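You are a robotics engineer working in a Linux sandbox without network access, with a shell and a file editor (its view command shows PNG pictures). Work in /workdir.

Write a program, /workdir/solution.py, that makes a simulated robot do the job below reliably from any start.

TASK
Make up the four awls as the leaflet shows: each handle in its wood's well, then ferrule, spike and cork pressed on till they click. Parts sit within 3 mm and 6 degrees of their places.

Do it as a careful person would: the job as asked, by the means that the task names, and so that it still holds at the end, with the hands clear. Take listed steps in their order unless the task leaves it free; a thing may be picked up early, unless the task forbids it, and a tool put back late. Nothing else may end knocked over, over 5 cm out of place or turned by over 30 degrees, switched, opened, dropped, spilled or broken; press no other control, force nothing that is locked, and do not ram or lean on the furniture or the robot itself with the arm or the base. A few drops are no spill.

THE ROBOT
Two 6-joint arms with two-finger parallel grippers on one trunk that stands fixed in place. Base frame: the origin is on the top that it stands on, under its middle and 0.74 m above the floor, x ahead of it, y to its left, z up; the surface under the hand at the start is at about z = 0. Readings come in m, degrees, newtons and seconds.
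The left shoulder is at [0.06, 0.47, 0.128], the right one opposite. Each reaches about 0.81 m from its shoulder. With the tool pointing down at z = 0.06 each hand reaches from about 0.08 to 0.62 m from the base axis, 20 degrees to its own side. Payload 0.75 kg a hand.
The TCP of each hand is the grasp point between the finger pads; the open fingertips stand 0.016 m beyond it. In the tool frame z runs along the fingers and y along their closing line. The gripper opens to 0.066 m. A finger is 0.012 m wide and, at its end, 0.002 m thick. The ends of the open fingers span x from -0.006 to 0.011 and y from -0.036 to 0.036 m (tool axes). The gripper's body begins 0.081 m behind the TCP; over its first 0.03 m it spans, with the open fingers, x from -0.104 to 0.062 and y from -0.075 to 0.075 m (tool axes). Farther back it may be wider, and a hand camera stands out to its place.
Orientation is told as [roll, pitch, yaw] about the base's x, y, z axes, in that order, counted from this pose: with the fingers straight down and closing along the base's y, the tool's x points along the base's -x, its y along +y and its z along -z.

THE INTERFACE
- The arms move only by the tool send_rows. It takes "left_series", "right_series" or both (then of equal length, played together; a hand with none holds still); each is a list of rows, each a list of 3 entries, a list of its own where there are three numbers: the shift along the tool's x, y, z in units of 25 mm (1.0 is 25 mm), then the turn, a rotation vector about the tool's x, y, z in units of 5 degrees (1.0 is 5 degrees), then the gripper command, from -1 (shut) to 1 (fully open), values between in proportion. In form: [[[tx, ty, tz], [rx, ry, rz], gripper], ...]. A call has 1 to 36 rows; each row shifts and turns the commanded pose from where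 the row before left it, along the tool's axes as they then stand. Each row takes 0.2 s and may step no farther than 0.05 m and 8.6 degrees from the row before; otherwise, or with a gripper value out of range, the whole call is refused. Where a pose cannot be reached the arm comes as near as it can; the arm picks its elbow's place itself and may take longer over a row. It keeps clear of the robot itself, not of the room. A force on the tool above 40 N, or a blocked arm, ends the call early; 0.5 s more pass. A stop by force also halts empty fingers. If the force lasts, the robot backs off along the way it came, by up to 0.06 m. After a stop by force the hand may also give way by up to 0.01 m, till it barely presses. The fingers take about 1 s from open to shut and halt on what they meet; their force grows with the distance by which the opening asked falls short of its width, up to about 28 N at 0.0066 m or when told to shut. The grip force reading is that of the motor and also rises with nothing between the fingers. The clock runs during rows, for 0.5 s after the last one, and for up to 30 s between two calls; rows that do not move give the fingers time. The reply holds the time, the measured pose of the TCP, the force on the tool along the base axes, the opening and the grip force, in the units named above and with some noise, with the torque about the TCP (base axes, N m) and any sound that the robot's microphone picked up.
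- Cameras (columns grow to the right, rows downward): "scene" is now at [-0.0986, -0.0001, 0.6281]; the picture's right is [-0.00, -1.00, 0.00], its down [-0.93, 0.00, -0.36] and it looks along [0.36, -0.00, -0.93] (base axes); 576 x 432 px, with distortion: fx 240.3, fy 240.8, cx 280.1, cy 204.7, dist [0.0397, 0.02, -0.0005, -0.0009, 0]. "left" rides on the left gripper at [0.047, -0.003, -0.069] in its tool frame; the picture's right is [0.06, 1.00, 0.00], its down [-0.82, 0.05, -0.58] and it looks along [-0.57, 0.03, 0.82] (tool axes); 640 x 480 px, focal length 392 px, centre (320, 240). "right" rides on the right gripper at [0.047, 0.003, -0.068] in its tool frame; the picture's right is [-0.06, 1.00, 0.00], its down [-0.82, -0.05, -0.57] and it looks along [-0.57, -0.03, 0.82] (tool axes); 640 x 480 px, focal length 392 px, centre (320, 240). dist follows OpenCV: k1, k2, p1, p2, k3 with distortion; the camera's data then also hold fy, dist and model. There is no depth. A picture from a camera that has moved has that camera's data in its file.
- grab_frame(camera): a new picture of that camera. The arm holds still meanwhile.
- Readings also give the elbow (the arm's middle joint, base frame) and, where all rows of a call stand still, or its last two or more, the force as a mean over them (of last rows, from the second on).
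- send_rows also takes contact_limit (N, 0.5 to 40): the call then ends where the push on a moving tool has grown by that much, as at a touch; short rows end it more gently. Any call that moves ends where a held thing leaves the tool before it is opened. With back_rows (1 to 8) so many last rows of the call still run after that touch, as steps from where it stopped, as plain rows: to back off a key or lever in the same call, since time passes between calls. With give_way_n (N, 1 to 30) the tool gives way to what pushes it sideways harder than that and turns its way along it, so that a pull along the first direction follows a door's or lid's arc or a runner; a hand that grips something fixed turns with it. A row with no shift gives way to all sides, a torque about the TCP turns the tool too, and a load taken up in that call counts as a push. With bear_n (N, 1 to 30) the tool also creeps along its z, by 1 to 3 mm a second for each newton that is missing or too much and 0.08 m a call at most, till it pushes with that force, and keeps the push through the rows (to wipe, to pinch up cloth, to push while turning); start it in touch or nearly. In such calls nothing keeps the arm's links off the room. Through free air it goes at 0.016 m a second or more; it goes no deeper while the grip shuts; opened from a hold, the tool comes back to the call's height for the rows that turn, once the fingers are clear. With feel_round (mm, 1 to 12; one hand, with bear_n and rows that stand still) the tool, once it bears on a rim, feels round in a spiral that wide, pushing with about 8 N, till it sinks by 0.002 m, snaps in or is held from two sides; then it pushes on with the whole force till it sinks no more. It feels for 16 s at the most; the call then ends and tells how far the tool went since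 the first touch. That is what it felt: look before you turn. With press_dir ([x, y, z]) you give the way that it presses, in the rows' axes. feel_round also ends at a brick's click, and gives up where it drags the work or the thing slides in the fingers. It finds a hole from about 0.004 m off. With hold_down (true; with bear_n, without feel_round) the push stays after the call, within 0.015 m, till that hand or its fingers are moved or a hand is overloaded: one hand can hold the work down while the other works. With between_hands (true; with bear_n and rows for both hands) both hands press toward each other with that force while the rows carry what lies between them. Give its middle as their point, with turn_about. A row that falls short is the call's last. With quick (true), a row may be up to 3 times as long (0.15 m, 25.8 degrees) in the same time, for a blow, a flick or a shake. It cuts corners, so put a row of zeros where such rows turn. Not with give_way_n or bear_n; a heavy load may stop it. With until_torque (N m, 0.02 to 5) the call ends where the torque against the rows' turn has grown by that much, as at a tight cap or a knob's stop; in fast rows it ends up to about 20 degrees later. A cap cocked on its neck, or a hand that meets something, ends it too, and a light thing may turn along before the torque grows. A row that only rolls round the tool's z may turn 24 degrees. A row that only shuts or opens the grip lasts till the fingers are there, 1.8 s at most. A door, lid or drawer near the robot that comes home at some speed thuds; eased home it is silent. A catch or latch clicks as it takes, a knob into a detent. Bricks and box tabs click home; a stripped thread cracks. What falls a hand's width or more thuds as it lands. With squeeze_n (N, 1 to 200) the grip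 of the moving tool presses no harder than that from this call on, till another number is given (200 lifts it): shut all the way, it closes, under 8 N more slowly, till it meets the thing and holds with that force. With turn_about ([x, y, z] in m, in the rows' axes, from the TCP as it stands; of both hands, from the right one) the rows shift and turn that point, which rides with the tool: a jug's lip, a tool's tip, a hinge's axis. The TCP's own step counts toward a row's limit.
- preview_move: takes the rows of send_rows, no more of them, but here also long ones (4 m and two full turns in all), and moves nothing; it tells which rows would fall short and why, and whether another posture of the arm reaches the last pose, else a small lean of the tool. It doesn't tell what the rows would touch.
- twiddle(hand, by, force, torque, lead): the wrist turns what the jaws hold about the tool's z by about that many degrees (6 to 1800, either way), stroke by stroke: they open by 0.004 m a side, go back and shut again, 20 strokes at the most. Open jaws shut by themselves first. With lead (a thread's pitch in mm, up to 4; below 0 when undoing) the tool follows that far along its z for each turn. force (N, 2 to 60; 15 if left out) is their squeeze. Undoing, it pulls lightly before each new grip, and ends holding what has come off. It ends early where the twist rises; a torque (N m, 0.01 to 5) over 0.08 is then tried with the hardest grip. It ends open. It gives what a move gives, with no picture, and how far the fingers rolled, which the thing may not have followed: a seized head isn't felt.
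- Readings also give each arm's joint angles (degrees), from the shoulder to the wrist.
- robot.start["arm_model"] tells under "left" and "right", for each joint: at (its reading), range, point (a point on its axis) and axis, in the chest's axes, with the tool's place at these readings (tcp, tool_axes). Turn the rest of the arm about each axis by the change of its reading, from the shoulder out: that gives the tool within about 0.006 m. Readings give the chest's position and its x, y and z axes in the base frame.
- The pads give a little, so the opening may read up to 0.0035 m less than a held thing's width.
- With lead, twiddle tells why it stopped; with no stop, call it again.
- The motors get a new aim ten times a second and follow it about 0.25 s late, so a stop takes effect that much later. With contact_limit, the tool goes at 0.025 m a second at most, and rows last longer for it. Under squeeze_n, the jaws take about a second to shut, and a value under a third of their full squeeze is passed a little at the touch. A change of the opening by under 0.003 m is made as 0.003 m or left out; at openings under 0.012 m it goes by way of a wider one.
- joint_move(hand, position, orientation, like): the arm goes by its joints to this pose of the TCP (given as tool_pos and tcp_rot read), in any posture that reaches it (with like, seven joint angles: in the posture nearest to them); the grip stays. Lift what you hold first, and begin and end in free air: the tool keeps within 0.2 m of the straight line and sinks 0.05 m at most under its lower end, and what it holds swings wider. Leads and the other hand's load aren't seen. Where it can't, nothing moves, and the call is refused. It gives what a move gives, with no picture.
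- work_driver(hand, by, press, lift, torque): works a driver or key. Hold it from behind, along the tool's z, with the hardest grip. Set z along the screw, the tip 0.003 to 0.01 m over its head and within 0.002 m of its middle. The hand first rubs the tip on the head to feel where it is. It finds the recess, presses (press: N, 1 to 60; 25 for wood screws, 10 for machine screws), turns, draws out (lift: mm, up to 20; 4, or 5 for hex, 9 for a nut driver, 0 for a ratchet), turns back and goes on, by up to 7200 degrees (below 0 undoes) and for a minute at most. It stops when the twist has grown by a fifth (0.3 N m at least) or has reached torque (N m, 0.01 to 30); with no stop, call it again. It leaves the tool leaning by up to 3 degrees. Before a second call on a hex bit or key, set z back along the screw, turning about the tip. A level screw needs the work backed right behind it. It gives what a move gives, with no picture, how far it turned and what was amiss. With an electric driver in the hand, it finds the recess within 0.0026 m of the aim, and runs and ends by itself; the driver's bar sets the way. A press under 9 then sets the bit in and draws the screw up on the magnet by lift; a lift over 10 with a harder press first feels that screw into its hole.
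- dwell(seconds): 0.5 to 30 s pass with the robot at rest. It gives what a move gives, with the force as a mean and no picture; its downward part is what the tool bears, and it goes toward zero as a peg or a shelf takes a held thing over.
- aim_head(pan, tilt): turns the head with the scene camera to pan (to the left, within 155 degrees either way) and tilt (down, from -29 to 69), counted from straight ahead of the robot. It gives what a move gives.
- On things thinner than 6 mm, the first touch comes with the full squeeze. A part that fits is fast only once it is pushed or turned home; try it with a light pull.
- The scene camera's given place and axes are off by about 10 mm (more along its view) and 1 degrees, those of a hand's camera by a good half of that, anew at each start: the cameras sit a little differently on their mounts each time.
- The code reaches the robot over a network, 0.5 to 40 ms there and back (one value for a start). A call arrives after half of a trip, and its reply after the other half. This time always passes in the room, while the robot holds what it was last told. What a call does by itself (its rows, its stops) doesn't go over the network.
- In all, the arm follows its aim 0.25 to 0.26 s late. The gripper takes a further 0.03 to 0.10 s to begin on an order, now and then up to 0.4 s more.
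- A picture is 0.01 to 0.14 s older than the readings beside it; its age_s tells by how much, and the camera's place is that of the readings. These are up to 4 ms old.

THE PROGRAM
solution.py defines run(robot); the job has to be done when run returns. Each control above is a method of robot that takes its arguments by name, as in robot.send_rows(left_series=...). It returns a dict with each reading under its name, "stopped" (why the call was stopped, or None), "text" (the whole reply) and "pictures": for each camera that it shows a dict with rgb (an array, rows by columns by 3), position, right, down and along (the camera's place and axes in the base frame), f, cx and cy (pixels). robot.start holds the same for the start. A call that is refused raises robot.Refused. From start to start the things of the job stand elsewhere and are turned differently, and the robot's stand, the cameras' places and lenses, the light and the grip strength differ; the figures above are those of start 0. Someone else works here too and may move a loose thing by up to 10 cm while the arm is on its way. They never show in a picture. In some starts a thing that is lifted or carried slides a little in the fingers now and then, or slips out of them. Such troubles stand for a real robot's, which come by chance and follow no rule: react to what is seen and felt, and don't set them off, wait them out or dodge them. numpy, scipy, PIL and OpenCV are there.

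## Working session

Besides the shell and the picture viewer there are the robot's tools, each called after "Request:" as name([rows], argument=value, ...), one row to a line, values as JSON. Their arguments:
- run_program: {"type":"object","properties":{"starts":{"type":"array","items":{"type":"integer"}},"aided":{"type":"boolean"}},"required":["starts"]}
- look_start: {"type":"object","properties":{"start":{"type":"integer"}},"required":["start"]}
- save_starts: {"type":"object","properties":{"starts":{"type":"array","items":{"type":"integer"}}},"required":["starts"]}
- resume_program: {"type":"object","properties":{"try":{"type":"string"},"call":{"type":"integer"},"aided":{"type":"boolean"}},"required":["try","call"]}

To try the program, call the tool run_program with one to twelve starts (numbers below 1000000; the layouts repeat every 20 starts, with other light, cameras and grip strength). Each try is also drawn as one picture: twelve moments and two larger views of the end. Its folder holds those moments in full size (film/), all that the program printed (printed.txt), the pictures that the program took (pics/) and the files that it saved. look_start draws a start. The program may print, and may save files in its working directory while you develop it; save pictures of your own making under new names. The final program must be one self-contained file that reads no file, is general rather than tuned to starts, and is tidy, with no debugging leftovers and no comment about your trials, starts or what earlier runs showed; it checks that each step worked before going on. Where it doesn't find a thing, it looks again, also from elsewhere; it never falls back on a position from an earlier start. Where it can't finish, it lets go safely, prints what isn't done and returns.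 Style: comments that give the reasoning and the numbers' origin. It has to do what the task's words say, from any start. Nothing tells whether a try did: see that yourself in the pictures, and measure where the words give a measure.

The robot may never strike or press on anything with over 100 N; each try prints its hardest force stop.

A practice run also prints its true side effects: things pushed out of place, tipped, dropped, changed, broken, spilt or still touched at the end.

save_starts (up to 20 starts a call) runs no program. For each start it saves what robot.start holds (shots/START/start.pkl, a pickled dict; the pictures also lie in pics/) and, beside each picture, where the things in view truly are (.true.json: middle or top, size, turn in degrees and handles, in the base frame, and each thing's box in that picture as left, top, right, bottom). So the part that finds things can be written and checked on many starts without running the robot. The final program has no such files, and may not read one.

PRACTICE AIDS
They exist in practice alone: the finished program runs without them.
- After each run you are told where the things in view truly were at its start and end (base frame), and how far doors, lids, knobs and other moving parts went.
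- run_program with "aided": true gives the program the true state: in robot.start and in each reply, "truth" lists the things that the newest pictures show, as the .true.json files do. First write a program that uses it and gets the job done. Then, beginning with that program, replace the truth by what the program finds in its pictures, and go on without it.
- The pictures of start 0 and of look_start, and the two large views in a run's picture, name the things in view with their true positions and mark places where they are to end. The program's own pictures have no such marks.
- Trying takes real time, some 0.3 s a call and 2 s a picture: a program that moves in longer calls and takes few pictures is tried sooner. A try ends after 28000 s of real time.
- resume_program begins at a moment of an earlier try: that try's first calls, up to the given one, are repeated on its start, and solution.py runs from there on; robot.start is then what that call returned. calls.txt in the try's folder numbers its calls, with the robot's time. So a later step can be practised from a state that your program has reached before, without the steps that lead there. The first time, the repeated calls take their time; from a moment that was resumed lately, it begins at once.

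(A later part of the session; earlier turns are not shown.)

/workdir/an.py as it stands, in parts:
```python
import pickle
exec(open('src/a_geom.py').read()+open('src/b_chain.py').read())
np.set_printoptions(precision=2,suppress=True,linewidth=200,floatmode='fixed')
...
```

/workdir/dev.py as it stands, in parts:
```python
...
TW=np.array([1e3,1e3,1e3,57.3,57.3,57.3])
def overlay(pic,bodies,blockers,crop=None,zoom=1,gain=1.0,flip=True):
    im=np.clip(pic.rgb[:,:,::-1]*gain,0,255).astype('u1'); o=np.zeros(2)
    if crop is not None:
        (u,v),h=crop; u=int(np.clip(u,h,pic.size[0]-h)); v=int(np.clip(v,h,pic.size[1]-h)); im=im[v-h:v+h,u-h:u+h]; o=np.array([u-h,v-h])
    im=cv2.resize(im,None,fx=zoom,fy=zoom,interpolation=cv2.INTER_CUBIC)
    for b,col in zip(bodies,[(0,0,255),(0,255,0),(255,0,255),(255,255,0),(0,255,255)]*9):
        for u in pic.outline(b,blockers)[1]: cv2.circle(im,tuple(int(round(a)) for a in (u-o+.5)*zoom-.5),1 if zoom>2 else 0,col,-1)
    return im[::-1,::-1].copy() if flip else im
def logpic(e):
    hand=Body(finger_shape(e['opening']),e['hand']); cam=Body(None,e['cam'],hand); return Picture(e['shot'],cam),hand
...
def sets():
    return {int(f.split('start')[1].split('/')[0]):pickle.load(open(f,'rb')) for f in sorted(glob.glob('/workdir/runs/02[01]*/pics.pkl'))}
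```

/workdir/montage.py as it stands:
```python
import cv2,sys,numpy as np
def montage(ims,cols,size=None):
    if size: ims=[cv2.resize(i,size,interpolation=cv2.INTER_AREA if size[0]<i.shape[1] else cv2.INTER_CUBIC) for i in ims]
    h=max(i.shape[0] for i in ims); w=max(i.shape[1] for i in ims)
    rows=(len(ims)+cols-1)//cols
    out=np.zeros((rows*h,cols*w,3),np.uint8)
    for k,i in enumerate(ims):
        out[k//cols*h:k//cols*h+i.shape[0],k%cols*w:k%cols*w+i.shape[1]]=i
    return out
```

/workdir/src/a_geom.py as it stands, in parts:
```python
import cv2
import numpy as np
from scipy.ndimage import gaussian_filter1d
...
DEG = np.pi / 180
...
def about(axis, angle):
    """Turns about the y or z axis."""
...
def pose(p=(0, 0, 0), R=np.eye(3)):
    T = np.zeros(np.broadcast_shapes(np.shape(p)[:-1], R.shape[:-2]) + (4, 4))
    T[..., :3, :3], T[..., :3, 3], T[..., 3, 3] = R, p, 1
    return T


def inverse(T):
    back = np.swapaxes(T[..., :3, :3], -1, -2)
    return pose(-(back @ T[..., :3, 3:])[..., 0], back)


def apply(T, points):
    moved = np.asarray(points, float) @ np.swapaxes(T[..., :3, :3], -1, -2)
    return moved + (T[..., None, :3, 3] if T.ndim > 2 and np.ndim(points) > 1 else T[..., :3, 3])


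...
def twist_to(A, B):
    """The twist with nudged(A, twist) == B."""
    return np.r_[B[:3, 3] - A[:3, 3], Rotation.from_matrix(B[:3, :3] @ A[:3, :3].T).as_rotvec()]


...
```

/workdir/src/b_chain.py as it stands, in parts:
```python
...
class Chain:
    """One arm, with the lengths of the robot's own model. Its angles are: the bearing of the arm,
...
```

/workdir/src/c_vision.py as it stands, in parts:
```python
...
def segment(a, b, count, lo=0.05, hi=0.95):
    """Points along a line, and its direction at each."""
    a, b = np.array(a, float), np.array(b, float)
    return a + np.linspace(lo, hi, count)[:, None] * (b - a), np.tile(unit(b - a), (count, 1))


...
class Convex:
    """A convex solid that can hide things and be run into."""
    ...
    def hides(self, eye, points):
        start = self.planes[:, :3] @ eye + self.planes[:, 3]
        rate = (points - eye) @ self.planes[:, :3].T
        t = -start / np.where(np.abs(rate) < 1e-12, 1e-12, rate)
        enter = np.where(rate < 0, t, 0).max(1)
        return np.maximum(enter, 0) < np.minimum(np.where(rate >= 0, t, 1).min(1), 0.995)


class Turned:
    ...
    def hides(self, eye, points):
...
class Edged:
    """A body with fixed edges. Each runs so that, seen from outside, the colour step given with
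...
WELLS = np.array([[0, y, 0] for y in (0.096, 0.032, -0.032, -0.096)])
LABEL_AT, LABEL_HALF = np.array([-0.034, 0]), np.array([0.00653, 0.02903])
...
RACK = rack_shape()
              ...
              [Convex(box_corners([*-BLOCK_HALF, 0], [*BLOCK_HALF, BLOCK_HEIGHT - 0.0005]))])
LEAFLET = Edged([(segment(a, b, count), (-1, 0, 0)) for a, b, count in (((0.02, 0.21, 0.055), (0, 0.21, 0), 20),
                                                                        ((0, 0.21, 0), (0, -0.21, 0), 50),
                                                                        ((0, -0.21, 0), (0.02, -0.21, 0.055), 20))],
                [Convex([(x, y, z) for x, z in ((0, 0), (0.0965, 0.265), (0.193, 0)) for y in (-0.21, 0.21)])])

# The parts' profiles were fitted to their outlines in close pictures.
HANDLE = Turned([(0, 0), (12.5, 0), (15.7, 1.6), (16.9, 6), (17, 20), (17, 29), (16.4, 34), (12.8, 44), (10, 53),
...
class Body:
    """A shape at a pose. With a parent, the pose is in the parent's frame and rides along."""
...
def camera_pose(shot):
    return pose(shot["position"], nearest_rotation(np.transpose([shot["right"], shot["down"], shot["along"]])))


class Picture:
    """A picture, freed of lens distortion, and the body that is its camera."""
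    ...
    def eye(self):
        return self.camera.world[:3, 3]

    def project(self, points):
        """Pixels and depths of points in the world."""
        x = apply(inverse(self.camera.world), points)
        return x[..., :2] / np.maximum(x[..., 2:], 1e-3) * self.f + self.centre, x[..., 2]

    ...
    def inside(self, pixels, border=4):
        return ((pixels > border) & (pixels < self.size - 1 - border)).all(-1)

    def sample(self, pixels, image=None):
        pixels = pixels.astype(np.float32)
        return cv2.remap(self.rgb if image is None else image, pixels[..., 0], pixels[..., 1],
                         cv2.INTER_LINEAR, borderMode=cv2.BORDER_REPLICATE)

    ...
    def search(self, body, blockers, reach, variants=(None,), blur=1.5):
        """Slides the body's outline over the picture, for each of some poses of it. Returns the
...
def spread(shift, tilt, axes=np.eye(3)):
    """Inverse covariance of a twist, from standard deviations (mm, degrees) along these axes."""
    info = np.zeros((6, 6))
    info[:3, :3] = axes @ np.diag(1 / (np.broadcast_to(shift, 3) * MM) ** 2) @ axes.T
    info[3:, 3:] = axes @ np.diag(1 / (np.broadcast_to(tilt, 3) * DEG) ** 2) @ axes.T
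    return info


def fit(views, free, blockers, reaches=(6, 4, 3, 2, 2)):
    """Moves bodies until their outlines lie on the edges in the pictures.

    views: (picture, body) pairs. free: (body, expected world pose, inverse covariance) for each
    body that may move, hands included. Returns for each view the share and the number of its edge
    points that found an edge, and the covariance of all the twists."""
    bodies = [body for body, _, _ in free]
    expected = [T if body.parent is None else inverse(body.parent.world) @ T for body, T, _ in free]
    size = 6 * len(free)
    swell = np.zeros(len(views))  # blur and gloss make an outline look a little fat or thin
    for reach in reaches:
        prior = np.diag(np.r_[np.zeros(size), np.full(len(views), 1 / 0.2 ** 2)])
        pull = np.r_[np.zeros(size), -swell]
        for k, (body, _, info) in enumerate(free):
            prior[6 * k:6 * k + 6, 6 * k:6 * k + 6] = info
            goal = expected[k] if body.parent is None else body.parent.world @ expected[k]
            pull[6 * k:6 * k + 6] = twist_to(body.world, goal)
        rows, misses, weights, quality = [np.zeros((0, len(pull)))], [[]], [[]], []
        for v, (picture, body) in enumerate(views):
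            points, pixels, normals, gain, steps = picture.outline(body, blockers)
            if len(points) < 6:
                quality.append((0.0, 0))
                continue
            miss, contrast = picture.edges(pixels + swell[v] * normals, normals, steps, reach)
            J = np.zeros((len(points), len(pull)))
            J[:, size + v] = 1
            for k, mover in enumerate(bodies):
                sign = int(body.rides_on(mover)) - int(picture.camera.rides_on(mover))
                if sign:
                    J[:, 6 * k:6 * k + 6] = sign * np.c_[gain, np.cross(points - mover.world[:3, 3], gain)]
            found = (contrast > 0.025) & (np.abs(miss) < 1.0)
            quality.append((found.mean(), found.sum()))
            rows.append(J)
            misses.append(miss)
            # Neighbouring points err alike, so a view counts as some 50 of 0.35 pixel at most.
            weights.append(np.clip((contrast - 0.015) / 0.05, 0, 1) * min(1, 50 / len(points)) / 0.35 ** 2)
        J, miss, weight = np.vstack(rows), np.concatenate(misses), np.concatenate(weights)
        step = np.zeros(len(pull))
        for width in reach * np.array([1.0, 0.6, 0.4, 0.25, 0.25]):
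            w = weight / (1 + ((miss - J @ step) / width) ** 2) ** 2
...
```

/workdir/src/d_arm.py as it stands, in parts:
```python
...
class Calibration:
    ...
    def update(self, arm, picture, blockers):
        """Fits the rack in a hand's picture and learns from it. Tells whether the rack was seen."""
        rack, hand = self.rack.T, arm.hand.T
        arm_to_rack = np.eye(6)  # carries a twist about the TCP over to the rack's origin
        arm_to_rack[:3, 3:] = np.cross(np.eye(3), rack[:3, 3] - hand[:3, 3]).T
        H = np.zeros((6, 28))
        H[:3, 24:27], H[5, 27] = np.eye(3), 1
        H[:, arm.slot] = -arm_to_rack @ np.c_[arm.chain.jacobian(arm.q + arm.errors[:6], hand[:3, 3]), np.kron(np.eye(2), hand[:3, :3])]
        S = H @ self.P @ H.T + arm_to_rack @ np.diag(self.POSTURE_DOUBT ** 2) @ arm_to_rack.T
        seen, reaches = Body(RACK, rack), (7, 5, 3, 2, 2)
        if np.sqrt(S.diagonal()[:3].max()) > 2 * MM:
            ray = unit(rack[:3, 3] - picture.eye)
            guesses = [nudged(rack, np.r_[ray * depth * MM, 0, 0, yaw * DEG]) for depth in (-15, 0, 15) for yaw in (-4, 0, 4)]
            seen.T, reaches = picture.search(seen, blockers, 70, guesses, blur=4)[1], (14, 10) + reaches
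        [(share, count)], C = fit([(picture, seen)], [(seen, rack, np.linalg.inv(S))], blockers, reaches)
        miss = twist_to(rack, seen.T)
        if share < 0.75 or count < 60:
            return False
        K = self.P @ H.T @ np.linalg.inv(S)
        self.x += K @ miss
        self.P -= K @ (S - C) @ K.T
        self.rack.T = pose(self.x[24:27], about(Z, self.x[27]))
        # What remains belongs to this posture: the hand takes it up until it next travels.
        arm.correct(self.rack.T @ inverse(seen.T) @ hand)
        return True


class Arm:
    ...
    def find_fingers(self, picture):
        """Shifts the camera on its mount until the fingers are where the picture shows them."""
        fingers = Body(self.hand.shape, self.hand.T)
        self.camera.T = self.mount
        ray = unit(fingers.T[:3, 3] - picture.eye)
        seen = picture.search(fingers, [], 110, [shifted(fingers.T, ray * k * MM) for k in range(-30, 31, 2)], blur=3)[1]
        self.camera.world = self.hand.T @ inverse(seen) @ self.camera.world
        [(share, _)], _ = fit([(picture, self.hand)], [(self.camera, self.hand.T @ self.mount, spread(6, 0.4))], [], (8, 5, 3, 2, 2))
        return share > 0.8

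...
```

View /workdir/v/sheet.png

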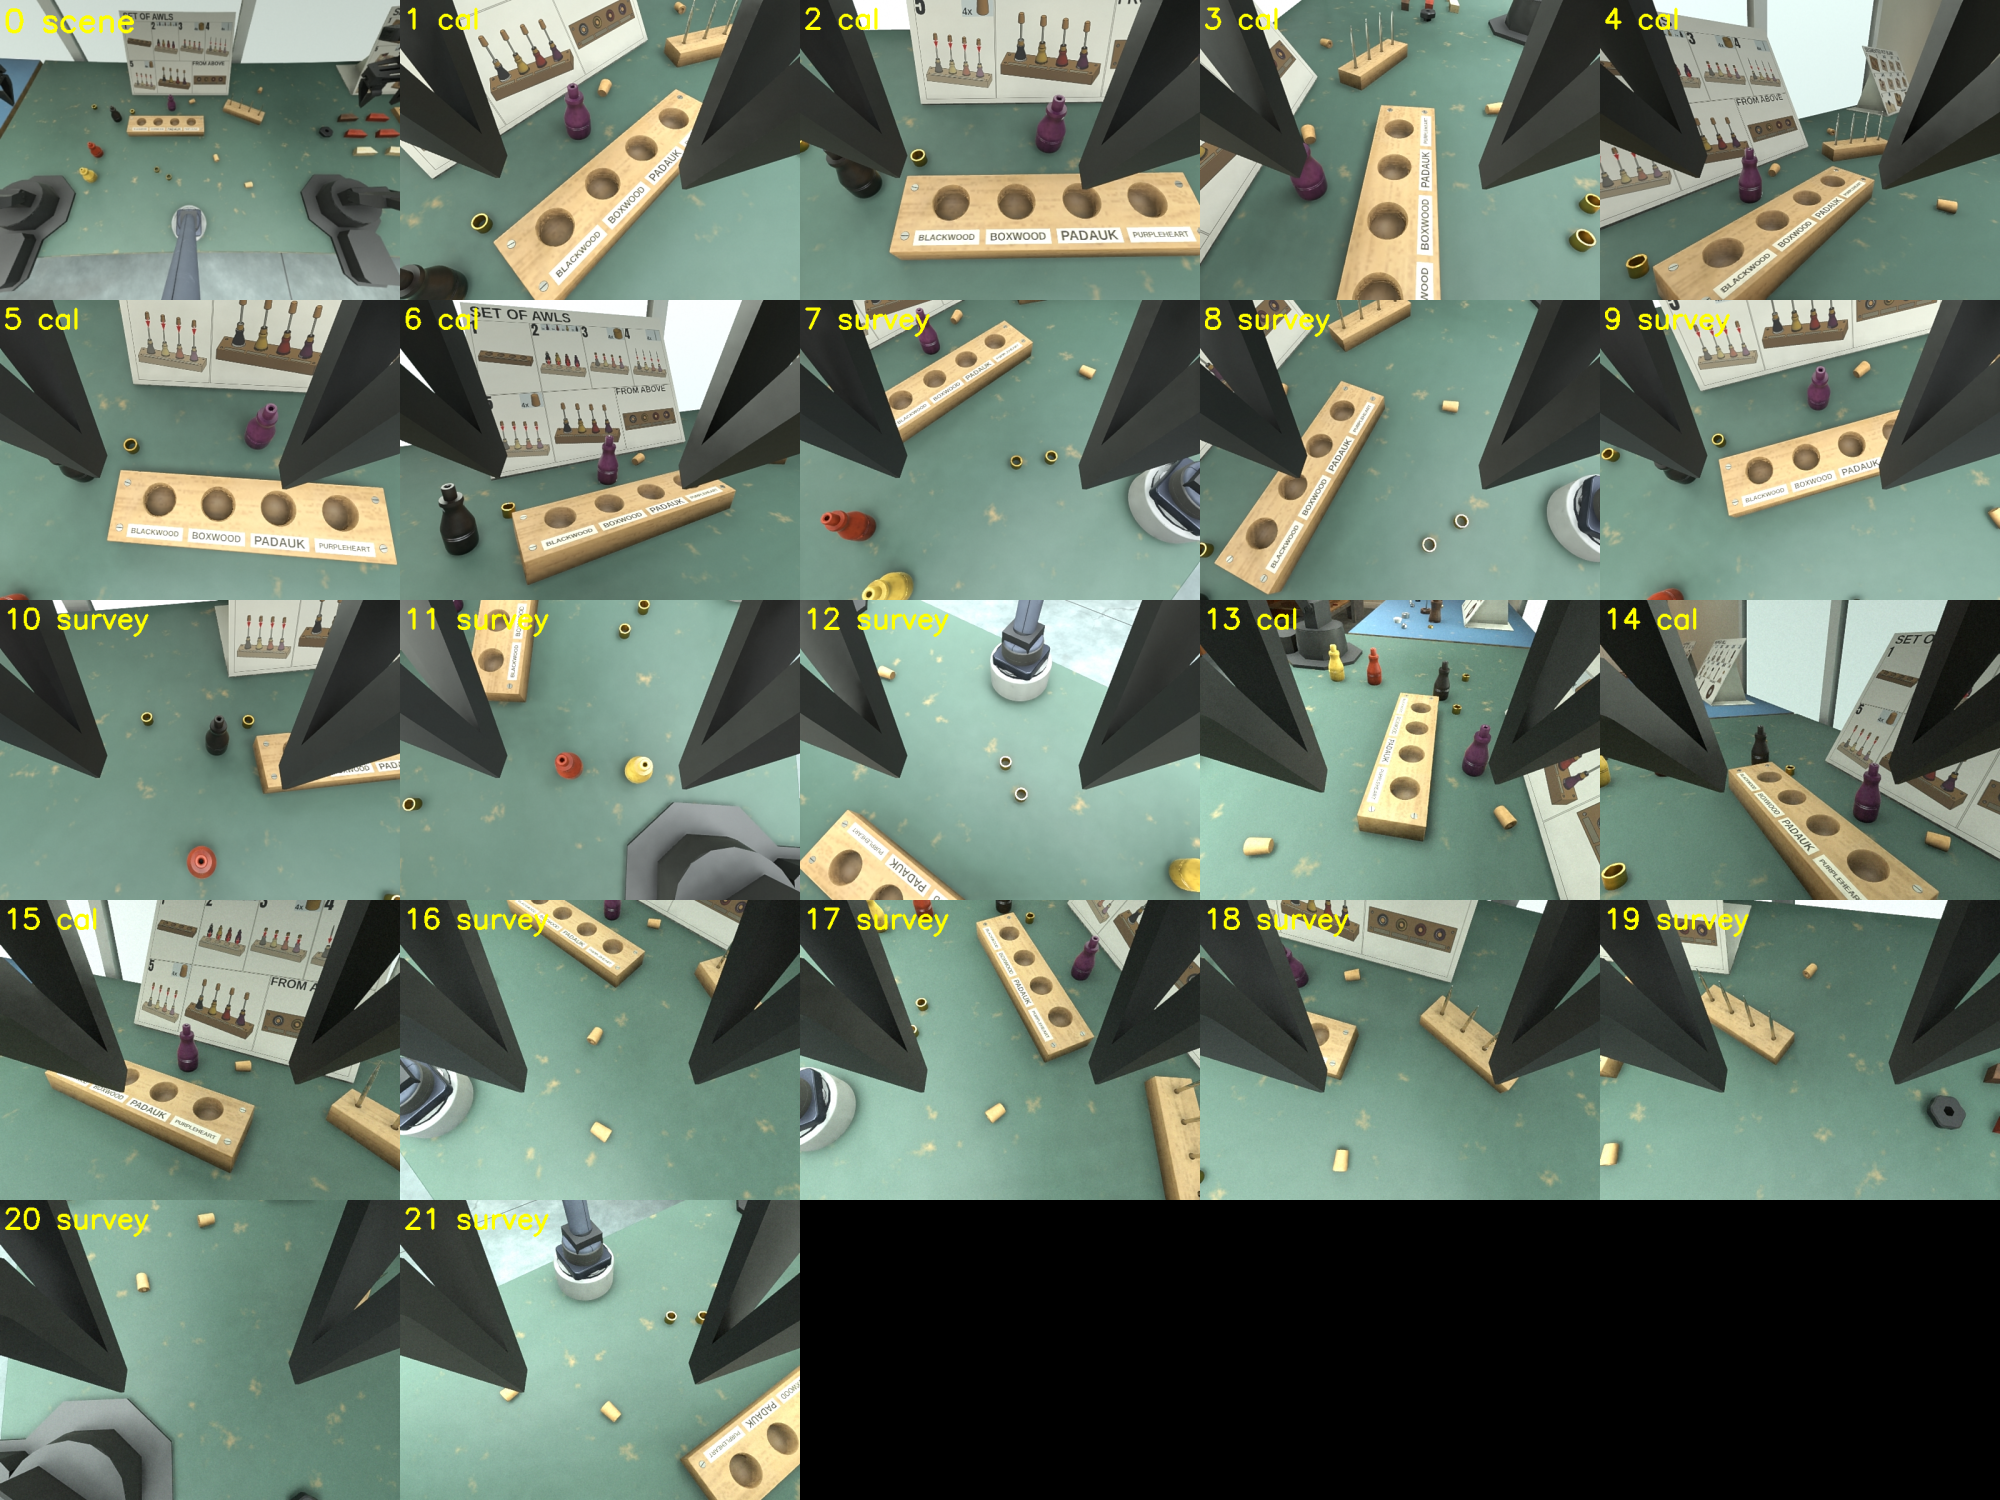

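```bash
cd /workdir && python - <<'E'
from dev import *
s=pickle.load(open('shots/0/start.pkl','rb'))
c=Chain(s['arm_model']['left'],np.array(s['chest position'])); print(c.shoulder,c.upper,c.fore,c.hand, s['arm_model']['left']['range'])
D=sets(); ims=[]
for st,(P,x) in D.items():
    shot=P[0]['shot']; pic=Picture(shot,Body(None,camera_pose(shot))); rack=Body(RACK,P[-1]['rack'])
    t=time.time()
    leaf=Body(LEAFLET,rack.T@pose([0.14,0,-0.034]))
    sc,T=pic.search(leaf,[rack],50,[leaf.T@pose([dx,0,0],about(Z,a*DEG)) for a in range(-10,11,2) for dx in(-0.03,0.03)],blur=1.5)
    leaf.T=T; q,C=fit([(pic,leaf)],[(leaf,pose(T[:3,3]*[1,1,0],T[:3,:3]),spread([30,30,0.5],[0.1,0.1,4]))],[rack],(6,4,3,2,2))
    a=leaf.T.copy(); print(st,'%.2f'%sc,q,twist_to(rack.T,leaf.T)*TW,time.time()-t)
    ims.append(overlay(pic,[leaf,rack],[],flip=False)[:260,120:460])
    views=[]
    for e in P[3:]:
        p,hand=logpic(e); views.append((p,leaf))
        l2=Body(LEAFLET,a); q,C=fit([(p,l2)],[(l2,a,spread([15,20,0.5],[0.1,0.1,2]))],[hand,rack],(25,15,8,4,3,2))
        if q[0][1]>15: print('     ',np.round(q,2),twist_to(rack.T,l2.T)*TW)
cv2.imwrite('v/a.png',montage(ims,4))
E
```

```text
[0.06 0.47 0.13] 0.3058457290857598 0.3000468963345564 0.1998216454741578 [[-175.0, 175.0], [-104.0, 70.0], [0.0, 0.0], [2.0, 178.0], [-175.0, 175.0], [-105.0, 126.0], [-175.0, 175.0]]
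2 0.97 [(np.float64(1.0), np.int64(90))] [165.11   8.91 -34.05  -0.00   0.01   0.39] 1.46034836769104
      [[ 0.81 25.00]] [157.47  -1.13 -34.05  -0.00   0.01   0.80]
      [[ 0.36 19.00]] [158.98   9.08 -34.06   0.01   0.01  -1.94]
      [[ 0.80 44.00]] [158.29   7.47 -34.05  -0.00   0.01   0.73]
      [[ 0.80 72.00]] [148.23   6.52 -34.30   0.05   0.02   0.76]
      [[ 0.96 25.00]] [148.19  14.71 -34.06  -0.00   0.01   0.81]
      [[ 1.00 28.00]] [147.00   8.35 -34.05  -0.00   0.01   0.80]
      [[ 0.55 45.00]] [153.85  18.01 -33.37   0.11  -0.01   1.25]
      [[ 0.97 37.00]] [151.07   8.50 -34.06  -0.00   0.01   0.75]
      [[ 0.50 20.00]] [150.90 -20.05 -34.09  -0.00   0.01   0.82]
      [[ 0.65 41.00]] [153.87  27.28 -34.04   0.00   0.01   0.83]
      [[ 1.00 43.00]] [148.90   8.48 -34.06  -0.00   0.01   0.66]
      [[ 0.85 50.00]] [149.69  24.98 -34.04   0.00   0.01   0.72]
      [[ 0.80 72.00]] [147.91  17.45 -34.03  -0.01   0.01   0.70]
      [[ 0.83 19.00]] [148.42   8.50 -34.06  -0.00   0.01   0.60]
      [[ 1.00 26.00]] [146.68   8.45 -34.06  -0.00   0.01   0.61]
1 0.98 [(np.float64(0.7777777777777778), np.int64(70))] [137.99  52.08 -34.31   0.00  -0.00  -0.40] 1.4154307842254639
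      [[ 0.88 21.00]] [149.09  32.64 -34.28  -0.00   0.00  -0.46]
      [[ 0.78 42.00]] [158.27  26.93 -34.24  -0.00   0.00  -0.41]
      [[ 0.74 43.00]] [150.23  36.59 -34.29   0.00   0.00  -0.42]
      [[ 0.81 52.00]] [152.88  40.50 -31.92  -0.14  -0.04  -0.61]
      [[ 0.81 50.00]] [151.24  37.44 -34.29  -0.00   0.00  -0.19]
      [[ 1.00 66.00]] [151.10  39.52 -34.29   0.00  -0.00  -0.27]
      [[ 0.64 27.00]] [151.35  54.78 -34.30   0.01   0.00   0.14]
      [[ 0.83 58.00]] [160.87  57.31 -34.26   0.00   0.00   0.08]
      [[ 0.76 68.00]] [157.18  44.35 -33.45   0.15  -0.01   0.59]
      [[ 0.95 35.00]] [157.83  45.87 -34.28   0.02   0.01   0.13]
      [[ 1.00 27.00]] [153.76  52.47 -34.29   0.00  -0.00   0.16]
      [[ 0.98 49.00]] [151.84  43.73 -34.30   0.03   0.01   0.14]
10 0.97 [(np.float64(0.9), np.int64(81))] [178.67 -27.00 -33.13   0.02  -0.01   0.46] 1.3708090782165527
      [[ 0.65 28.00]] [171.61 -34.25 -33.12   0.02  -0.01  -0.19]
      [[ 0.83 58.00]] [179.53 -39.92 -33.11   0.02  -0.01   0.21]
      [[ 1.00 42.00]] [170.83 -27.20 -33.13   0.02  -0.01   0.21]
      [[ 0.89 59.00]] [176.24 -33.77 -33.12   0.02  -0.01   0.02]
      [[ 0.74 34.00]] [171.58 -30.51 -33.13   0.02  -0.01   0.06]
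      [[ 1.00 46.00]] [170.28 -27.21 -33.13   0.02  -0.01   0.20]
      [[ 0.59 22.00]] [170.02 -25.64 -33.13   0.02  -0.01   0.30]
      [[ 1.00 25.00]] [170.22 -27.18 -33.13   0.02  -0.01   0.07]
      [[ 0.79 46.00]] [177.71 -14.32 -33.11   0.03  -0.01  -0.38]
      [[ 0.94 44.00]] [170.36 -28.39 -33.13   0.04  -0.01  -0.05]
      [[ 1.00 56.00]] [165.98 -33.42 -33.13   0.06  -0.01   0.62]
      [[ 0.88 22.00]] [175.28 -38.18 -33.13   0.06   0.01  -4.42]
14 0.96 [(np.float64(0.8111111111111111), np.int64(73))] [198.67  16.77 -33.98  -0.00   0.00   0.24] 1.3323016166687012
      [[ 0.72 47.00]] [178.63  -1.60 -34.00  -0.01   0.00   0.60]
      [[ 1.00 39.00]] [179.42  16.87 -34.00  -0.00   0.00   0.49]
      [[ 0.78 58.00]] [173.08   9.54 -32.29  -0.14  -0.03   0.22]
      [[ 0.94 31.00]] [171.53   1.99 -34.00  -0.01   0.00   0.45]
      [[ 1.00 62.00]] [169.87   8.78 -34.01   0.02   0.01   0.50]
      [[ 0.74 43.00]] [165.94  12.82 -34.02  -0.00   0.00   0.00]
      [[ 0.67 40.00]] [165.38  20.76 -34.02  -0.00   0.00  -0.24]
      [[ 0.78 50.00]] [173.08  17.27 -34.03  -0.00   0.01  -0.14]
      [[ 1.00 47.00]] [165.71  17.43 -34.01  -0.00   0.00   0.02]
      [[ 0.77 47.00]] [171.01  12.25 -34.03  -0.00   0.01  -0.01]
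      [[ 0.84 27.00]] [167.27  10.30 -34.02  -0.00   0.01   0.08]
      [[ 1.00 70.00]] [165.24   4.72 -34.01  -0.03   0.01   0.04]
      [[ 0.56 22.00]] [167.02  -4.94 -34.02  -0.00   0.00   0.07]
16 0.97 [(np.float64(1.0), np.int64(90))] [161.58 -22.50 -33.17   0.02  -0.01  -0.36] 1.355139970779419
      [[ 0.73 35.00]] [175.87 -18.33 -33.15   0.02  -0.00   0.99]
      [[ 0.71 46.00]] [170.82 -23.16 -33.16   0.02  -0.01   0.74]
      [[ 1.00 45.00]] [172.78 -14.16 -33.16   0.02  -0.00   0.69]
      [[ 0.77 40.00]] [170.65 -10.79 -33.16   0.02  -0.00   0.76]
      [[ 0.92 35.00]] [168.63 -20.17 -33.16  -0.01  -0.00   0.75]
      [[ 0.81 50.00]] [171.57  -3.22 -33.12   0.03  -0.00   0.52]
      [[ 0.69 45.00]] [167.74 -22.44 -33.16   0.02  -0.01   0.64]
      [[ 0.98 42.00]] [168.91  -3.83 -33.14   0.03  -0.01   0.55]
19 0.97 [(np.float64(0.8777777777777778), np.int64(79))] [147.70 -46.72 -34.41  -0.02   0.01   1.31] 1.3341598510742188
      [[ 0.68 30.00]] [155.41 -45.91 -34.40  -0.02   0.01   1.71]
      [[ 0.76 44.00]] [160.06 -54.54 -34.38  -0.02   0.01   1.49]
      [[ 0.98 47.00]] [155.45 -46.36 -34.40  -0.02   0.01   1.36]
      [[ 1.00 50.00]] [157.21 -48.83 -34.39  -0.02   0.01   1.30]
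      [[ 0.77 48.00]] [153.78 -39.30 -33.53  -0.06  -0.01   1.33]
      [[ 0.91 30.00]] [152.79 -40.69 -34.40  -0.04   0.02   1.23]
      [[ 0.72 41.00]] [163.45 -23.69 -34.35  -0.01   0.01   1.87]
      [[ 0.77 51.00]] [155.94 -47.54 -34.40  -0.02   0.01   1.62]
      [[ 0.77 46.00]] [159.32 -40.91 -34.39  -0.02   0.01   1.80]
      [[ 0.91 60.00]] [156.16 -37.40 -33.74   0.04   0.00   1.76]
7 0.95 [(np.float64(0.7777777777777778), np.int64(70))] [141.33 -13.46 -33.12  -0.00   0.00  -1.36] 1.3836252689361572
      [[ 0.80 48.00]] [180.01 -29.09 -33.04  -0.01   0.00   0.08]
      [[ 0.93 39.00]] [176.28 -29.26 -33.10  -0.02   0.00   0.44]
      [[ 0.63 57.00]] [179.83  -4.12 -33.03   0.00   0.00   0.37]
      [[ 0.90 44.00]] [171.63 -13.83 -33.10  -0.00   0.00  -0.91]
9 0.97 [(np.float64(0.7777777777777778), np.int64(70))] [145.40 -22.52 -33.93  -0.01   0.00   0.28] 1.3635237216949463
      [[ 0.70 33.00]] [171.67 -58.03 -33.87  -0.01   0.00  -0.29]
      [[ 0.80 56.00]] [178.20 -61.77 -33.81  -0.01   0.00  -0.06]
      [[ 0.59 34.00]] [170.55  14.46 -33.89  -0.00   0.00   0.17]
      [[ 0.79 55.00]] [179.75 -60.73 -33.81  -0.01   0.01   0.03]
      [[ 0.96 27.00]] [176.81 -22.69 -33.88  -0.00   0.00   0.02]
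      [[ 0.76 25.00]] [173.84 -53.28 -33.88  -0.01   0.01   0.11]
      [[ 0.96 67.00]] [171.76 -47.19 -33.91   0.01   0.01   0.09]
      [[ 0.56 22.00]] [171.99 -42.35 -33.90  -0.01   0.00   0.14]
      [[ 0.73 43.00]] [174.82 -42.20 -33.89  -0.00   0.01  -0.31]
      [[ 0.56 40.00]] [173.70  58.84 -33.88  -0.00   0.00  -0.29]
      [[ 1.00 28.00]] [173.95 -32.32 -33.89  -0.00   0.00   0.10]
      [[ 0.96 25.00]] [171.64 -22.65 -33.90  -0.01   0.00   0.04]
      [[ 1.00 59.00]] [170.02 -50.14 -33.91  -0.02   0.00   0.16]
```

View /workdir/v/a.png

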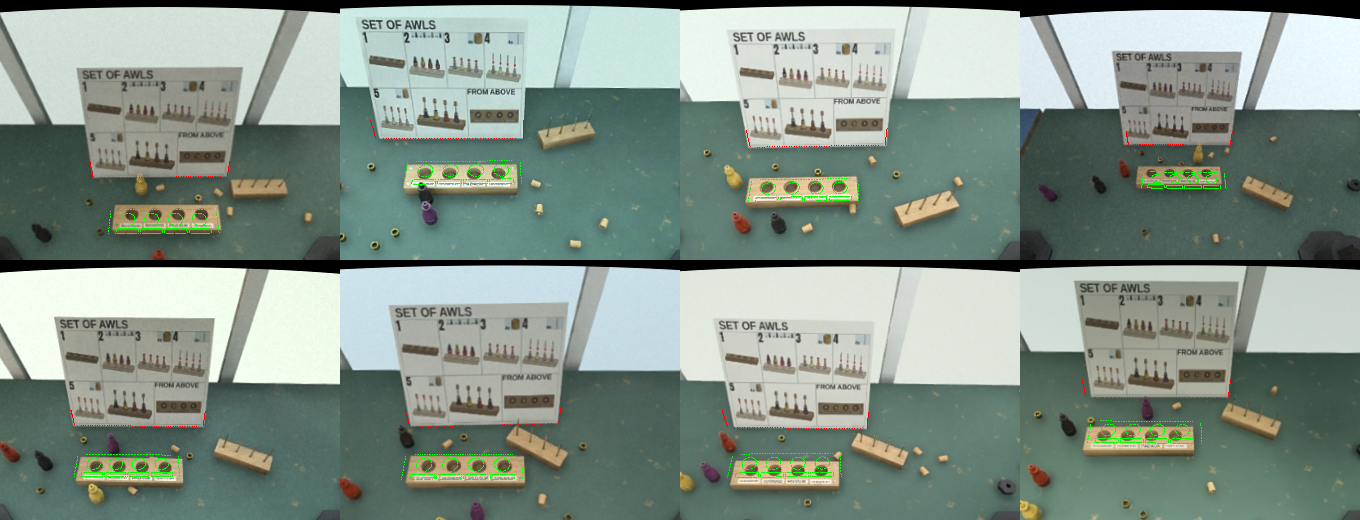

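```bash
cd /workdir && python - <<'E'
from dev import *
D=sets()
def shape(w,z,s=0.02):
    return Edged([(segment(a, b, count), (-1, 0, 0)) for a, b, count in (((s, w, 0.055+z), (0, w, z), 20),((0, w, z), (0, -w, z), 50),((0, -w, z), (s, -w, 0.055+z), 20))],LEAFLET.solids)
for st,(P,x) in D.items():
    if st==7: continue
    shot=P[0]['shot']; pic=Picture(shot,Body(None,camera_pose(shot))); rack=Body(RACK,P[-1]['rack'])
    rs=Body(RACK,rack.T); rs.T=pic.search(rs,[],25,blur=1.2)[1]
    q0,_=fit([(pic,rs)],[(rs,rs.T,spread([10,10,0.1],[0.1,0.1,2]))],[],(3,2,2))
    leaf=Body(shape(0.2,0.006),rs.T@pose([0.16,0,-0.034]))
    sc,T=pic.search(leaf,[],50,blur=2)
    leaf.T=T; q,C=fit([(pic,leaf)],[(leaf,pose(T[:3,3]*[1,1,0],T[:3,:3]),spread([30,30,0.1],[0.1,0.1,4]))],[],(8,6,4,3,2,2))
    rel=inverse(rs.T)@leaf.T; print(st,np.round(q0,2),np.round(q,2),twist_to(np.eye(4),rel)*TW)
    views=[]; bl=[rack]
    best=[]
    for w in(0.195,0.2,0.205,0.21):
        l2=Body(shape(w,0.0),rack.T@rel@pose([0,0,0.006])); 
        views=[(logpic(e)[0],l2) for e in P[3:]]
        q,C=fit(views,[(l2,l2.T,spread([15,20,10],[0.1,0.1,2]))],bl,(12,8,4,3,2))
        print('    ',w,sum(a[1] for a in q),twist_to(rack.T,l2.T)*TW+[0,0,34,0,0,0])
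E
```

```text
2 [[  0.73 293.00]] [[ 0.78 70.00]] [148.22  24.89 -40.64   0.01   0.00   0.55]
     0.195 568 [143.76  19.85   8.92  -0.08  -0.12   0.65]
     0.2 573 [144.69  18.27   7.29   0.14   0.05   0.80]
     0.205 581 [144.20  19.49   8.17  -0.17  -0.01   0.60]
     0.21 569 [145.12  18.14   6.42  -0.02   0.06   0.70]
1 [[  0.62 246.00]] [[ 0.93 84.00]] [142.54  39.24 -30.51   0.04  -0.01   0.08]
     0.195 481 [141.80  32.92  11.70  -0.22  -0.04  -0.33]
     0.2 478 [141.86  38.23  11.70  -0.22  -0.04  -0.35]
     0.205 460 [144.05  36.22   9.81   0.28   0.04   0.53]
     0.21 473 [145.54  40.00   8.15   0.06   0.05   0.07]
10 [[  0.96 383.00]] [[ 0.79 71.00]] [167.53 -46.77 -36.48  -0.00   0.00  -0.23]
     0.195 423 [167.59 -46.83   6.41   0.48   0.07   0.53]
     0.2 450 [166.82 -39.84   6.99   0.36   0.07   0.40]
     0.205 445 [166.54 -32.96   7.37   0.28   0.04   0.33]
     0.21 436 [166.61 -28.59   7.05   0.26   0.08   0.30]
14 [[  0.90 360.00]] [[ 0.78 70.00]] [177.56  -8.20 -44.49  -0.00   0.00  -0.18]
     0.195 529 [163.76  -8.13   5.57   0.32   0.09   0.47]
     0.2 459 [163.49  -3.63   5.75   0.46   0.04   0.62]
     0.205 468 [166.71   1.64   1.11   0.16   0.08   0.10]
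     0.21 396 [170.07  -1.57  -0.23   0.40   0.05   0.95]
16 [[  0.89 354.00]] [[ 0.78 70.00]] [164.31 -21.18 -29.47  -0.01   0.00   0.57]
     0.195 366 [166.34 -24.16   6.61   0.33   0.02   0.93]
     0.2 362 [165.83 -19.13   7.20   0.46   0.00   1.03]
     0.205 384 [166.29 -14.45   6.59   0.35   0.04   0.95]
     0.21 387 [167.08 -10.21   5.57   0.22   0.03   0.87]
19 [[  0.76 304.00]] [[ 0.62 56.00]] [149.49 -41.12 -32.43   0.00  -0.01   1.76]
     0.195 397 [146.98 -43.21  12.02   0.15  -0.02   1.68]
     0.2 410 [148.68 -47.70   9.98   0.38  -0.01   1.85]
     0.205 431 [149.11 -42.97   9.07   0.23   0.02   1.74]
     0.21 403 [151.36 -41.52   6.05   0.24   0.05   1.69]
9 [[  0.56 223.00]] [[ 1.00 90.00]] [154.28 -46.52 -27.51  -0.01   0.01   0.04]
     0.195 501 [163.96 -44.83   8.92  -0.19  -0.05  -0.18]
     0.2 521 [164.31 -49.61   8.51  -0.12  -0.02  -0.13]
     0.205 527 [165.54 -44.54   7.52  -0.32  -0.00  -0.42]
     0.21 553 [167.50 -49.13   5.40   0.10   0.08   0.06]
```

```bash
cd /workdir && python - <<'E'
import re
p='src/c_vision.py'; s=open(p).read()
a=s.index("LEAFLET = Edged("); b=s.index("# The parts' profiles")
s=s[:a]+'''LEAFLET = Edged([(segment(a, b, count), (-1, 0, 0)) for a, b, count in (((0.02, 0.2, 0.062), (0, 0.2, 0.007), 20),
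                                                                        ((0, 0.2, 0.007), (0, -0.2, 0.007), 50),
                                                                        ((0, -0.2, 0.007), (0.02, -0.2, 0.062), 20))],
                [Convex([(x, y, z) for x, z in ((-0.006, 0), (0.0965, 0.28), (0.2, 0)) for y in (-0.22, 0.22)])])

'''+s[b:]
s=s.replace('''                quality.append((0.0, 0))''','''                quality.append(Quality(0.0, 0, 0.0))''')
s=s.replace('''            quality.append((found.mean(), found.sum()))''','''            quality.append(Quality(found.mean(), found.sum(), (found * np.exp(-(miss / 0.7) ** 2)).mean()))''')
s=s.replace('''def fit(views, free''','''# Of an outline's points: the share and the number that lie on an edge, and how exactly (0 to 1).
Quality = namedtuple("Quality", "share count closeness")


def fit(views, free''')
s=s.replace('''Returns for each view the share and the number of its edge
    points that found an edge, and the covariance of all the twists."""''','''Returns the quality of each view, and the covariance of all the twists."""''')
open(p,'w').write(s)
p='src/a_geom.py'; s=open(p).read()
s=s.replace("import cv2\n","from collections import Counter, namedtuple\nfrom itertools import permutations\n\nimport cv2\n")
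open(p,'w').write(s)
p='src/d_arm.py'; s=open(p).read()
s=s.replace("[(share, count)], C = fit(","[quality], C = fit(").replace("if share < 0.75 or count < 60:","if quality.share < 0.75 or quality.count < 60:")
s=s.replace("[(share, _)], _ = fit(","[quality], _ = fit(").replace("return share > 0.8","return quality.share > 0.8")
open(p,'w').write(s)
E
cat > t_label.py <<'E'
from dev import *
def lettering(word, size):
    ink = np.zeros((120, 900), np.float32)
    cv2.putText(ink, word, (10, 90), cv2.FONT_HERSHEY_SIMPLEX, 3, 1, 12)
    x, y, w, h = cv2.boundingRect((ink > 0).astype(np.uint8))
    return cv2.resize(ink[y:y + h, x:x + w], size, interpolation=cv2.INTER_AREA), w / h
def read(pic,rack,blockers):
    scores=np.zeros((4,4)); ims=[]
    for k,well in enumerate(WELLS):
        x,y=np.meshgrid(*[np.arange(h-0.0008,0.0008-h,-0.00025) for h in LABEL_HALF],indexing='ij')
        P=apply(rack.T,well+np.stack([x+LABEL_AT[0],y,0*x],-1).reshape(-1,3)); px,dep=pic.project(P)
        if not pic.inside(px).all() or dep.max()>0.36 or any(b.hides(pic.eye,P[::7]).any() for b in blockers): continue
        g=pic.sample(px.reshape(*x.shape,2)).mean(2); ink=np.clip(1-g/np.percentile(g,85),0,1)
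        cols,rows=[np.flatnonzero(p>0.4*p.max()) for p in (ink.max(0),ink.mean(1))]
        ink=ink[rows[0]:rows[-1]+1,cols[0]:cols[-1]+1]; ims.append((255-ink*255).astype('u1')[...,None].repeat(3,2))
        for j,w in enumerate(WOODS):
            t,asp=lettering(w,ink.shape[::-1])
            scores[k,j]=np.corrcoef(cv2.GaussianBlur(t,(0,0),2).ravel(),cv2.GaussianBlur(ink,(0,0),1).ravel())[0,1]
    return scores,ims
D=sets(); al=[]
for st,(P,x) in D.items():
    tot=np.zeros((4,4)); n=np.zeros(4)
    for e in P[1:]:
        if e['side']=='right' and st==7: continue
        pic,hand=logpic(e); rack=Body(RACK,e['rack']); s,ims=read(pic,rack,[hand]); tot+=s; n+=s.any(1); al+=ims[:2]
    print(st,n,(tot/n[:,None]).ravel())
cv2.imwrite('v/a.png',montage(al[::3][:36],6))
E
python t_label.py
```

```text
2 [ 7.00 13.00 11.00  9.00] [ 0.84 -0.01  0.22  0.04  0.09  0.83  0.02 -0.08  0.11  0.06  0.75  0.03  0.07 -0.03  0.14  0.63]
1 [ 8.00  9.00 11.00 10.00] [ 0.61 -0.03  0.19  0.03  0.10  0.74  0.02 -0.06  0.11  0.06  0.74  0.02  0.05 -0.05  0.15  0.64]
10 [ 7.00 11.00  9.00  7.00] [ 0.84 -0.01  0.25  0.01  0.09  0.85  0.02 -0.08  0.12  0.06  0.78  0.03  0.04 -0.02  0.14  0.68]
14 [ 8.00 13.00 14.00  8.00] [ 0.85 -0.00  0.24  0.01  0.08  0.85  0.01 -0.08  0.13  0.04  0.79  0.02  0.04 -0.02  0.12  0.63]
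16 [6.00 7.00 7.00 7.00] [ 0.87 -0.00  0.24  0.03  0.08  0.87  0.02 -0.06  0.12  0.04  0.78  0.03  0.04 -0.08  0.13  0.61]
19 [6.00 7.00 7.00 7.00] [ 0.79 -0.03  0.22  0.06  0.13  0.81  0.00 -0.04  0.13  0.06  0.74  0.04  0.06 -0.02  0.11  0.53]
7 [5.00 8.00 6.00 5.00] [ 0.79  0.00  0.27 -0.02  0.08  0.83  0.04 -0.10  0.10  0.06  0.75  0.02  0.02 -0.10  0.17  0.60]
9 [ 7.00  9.00 10.00  8.00] [ 0.84 -0.01  0.24  0.03  0.09  0.84  0.01 -0.07  0.12  0.05  0.76  0.04  0.04 -0.01  0.13  0.55]
```

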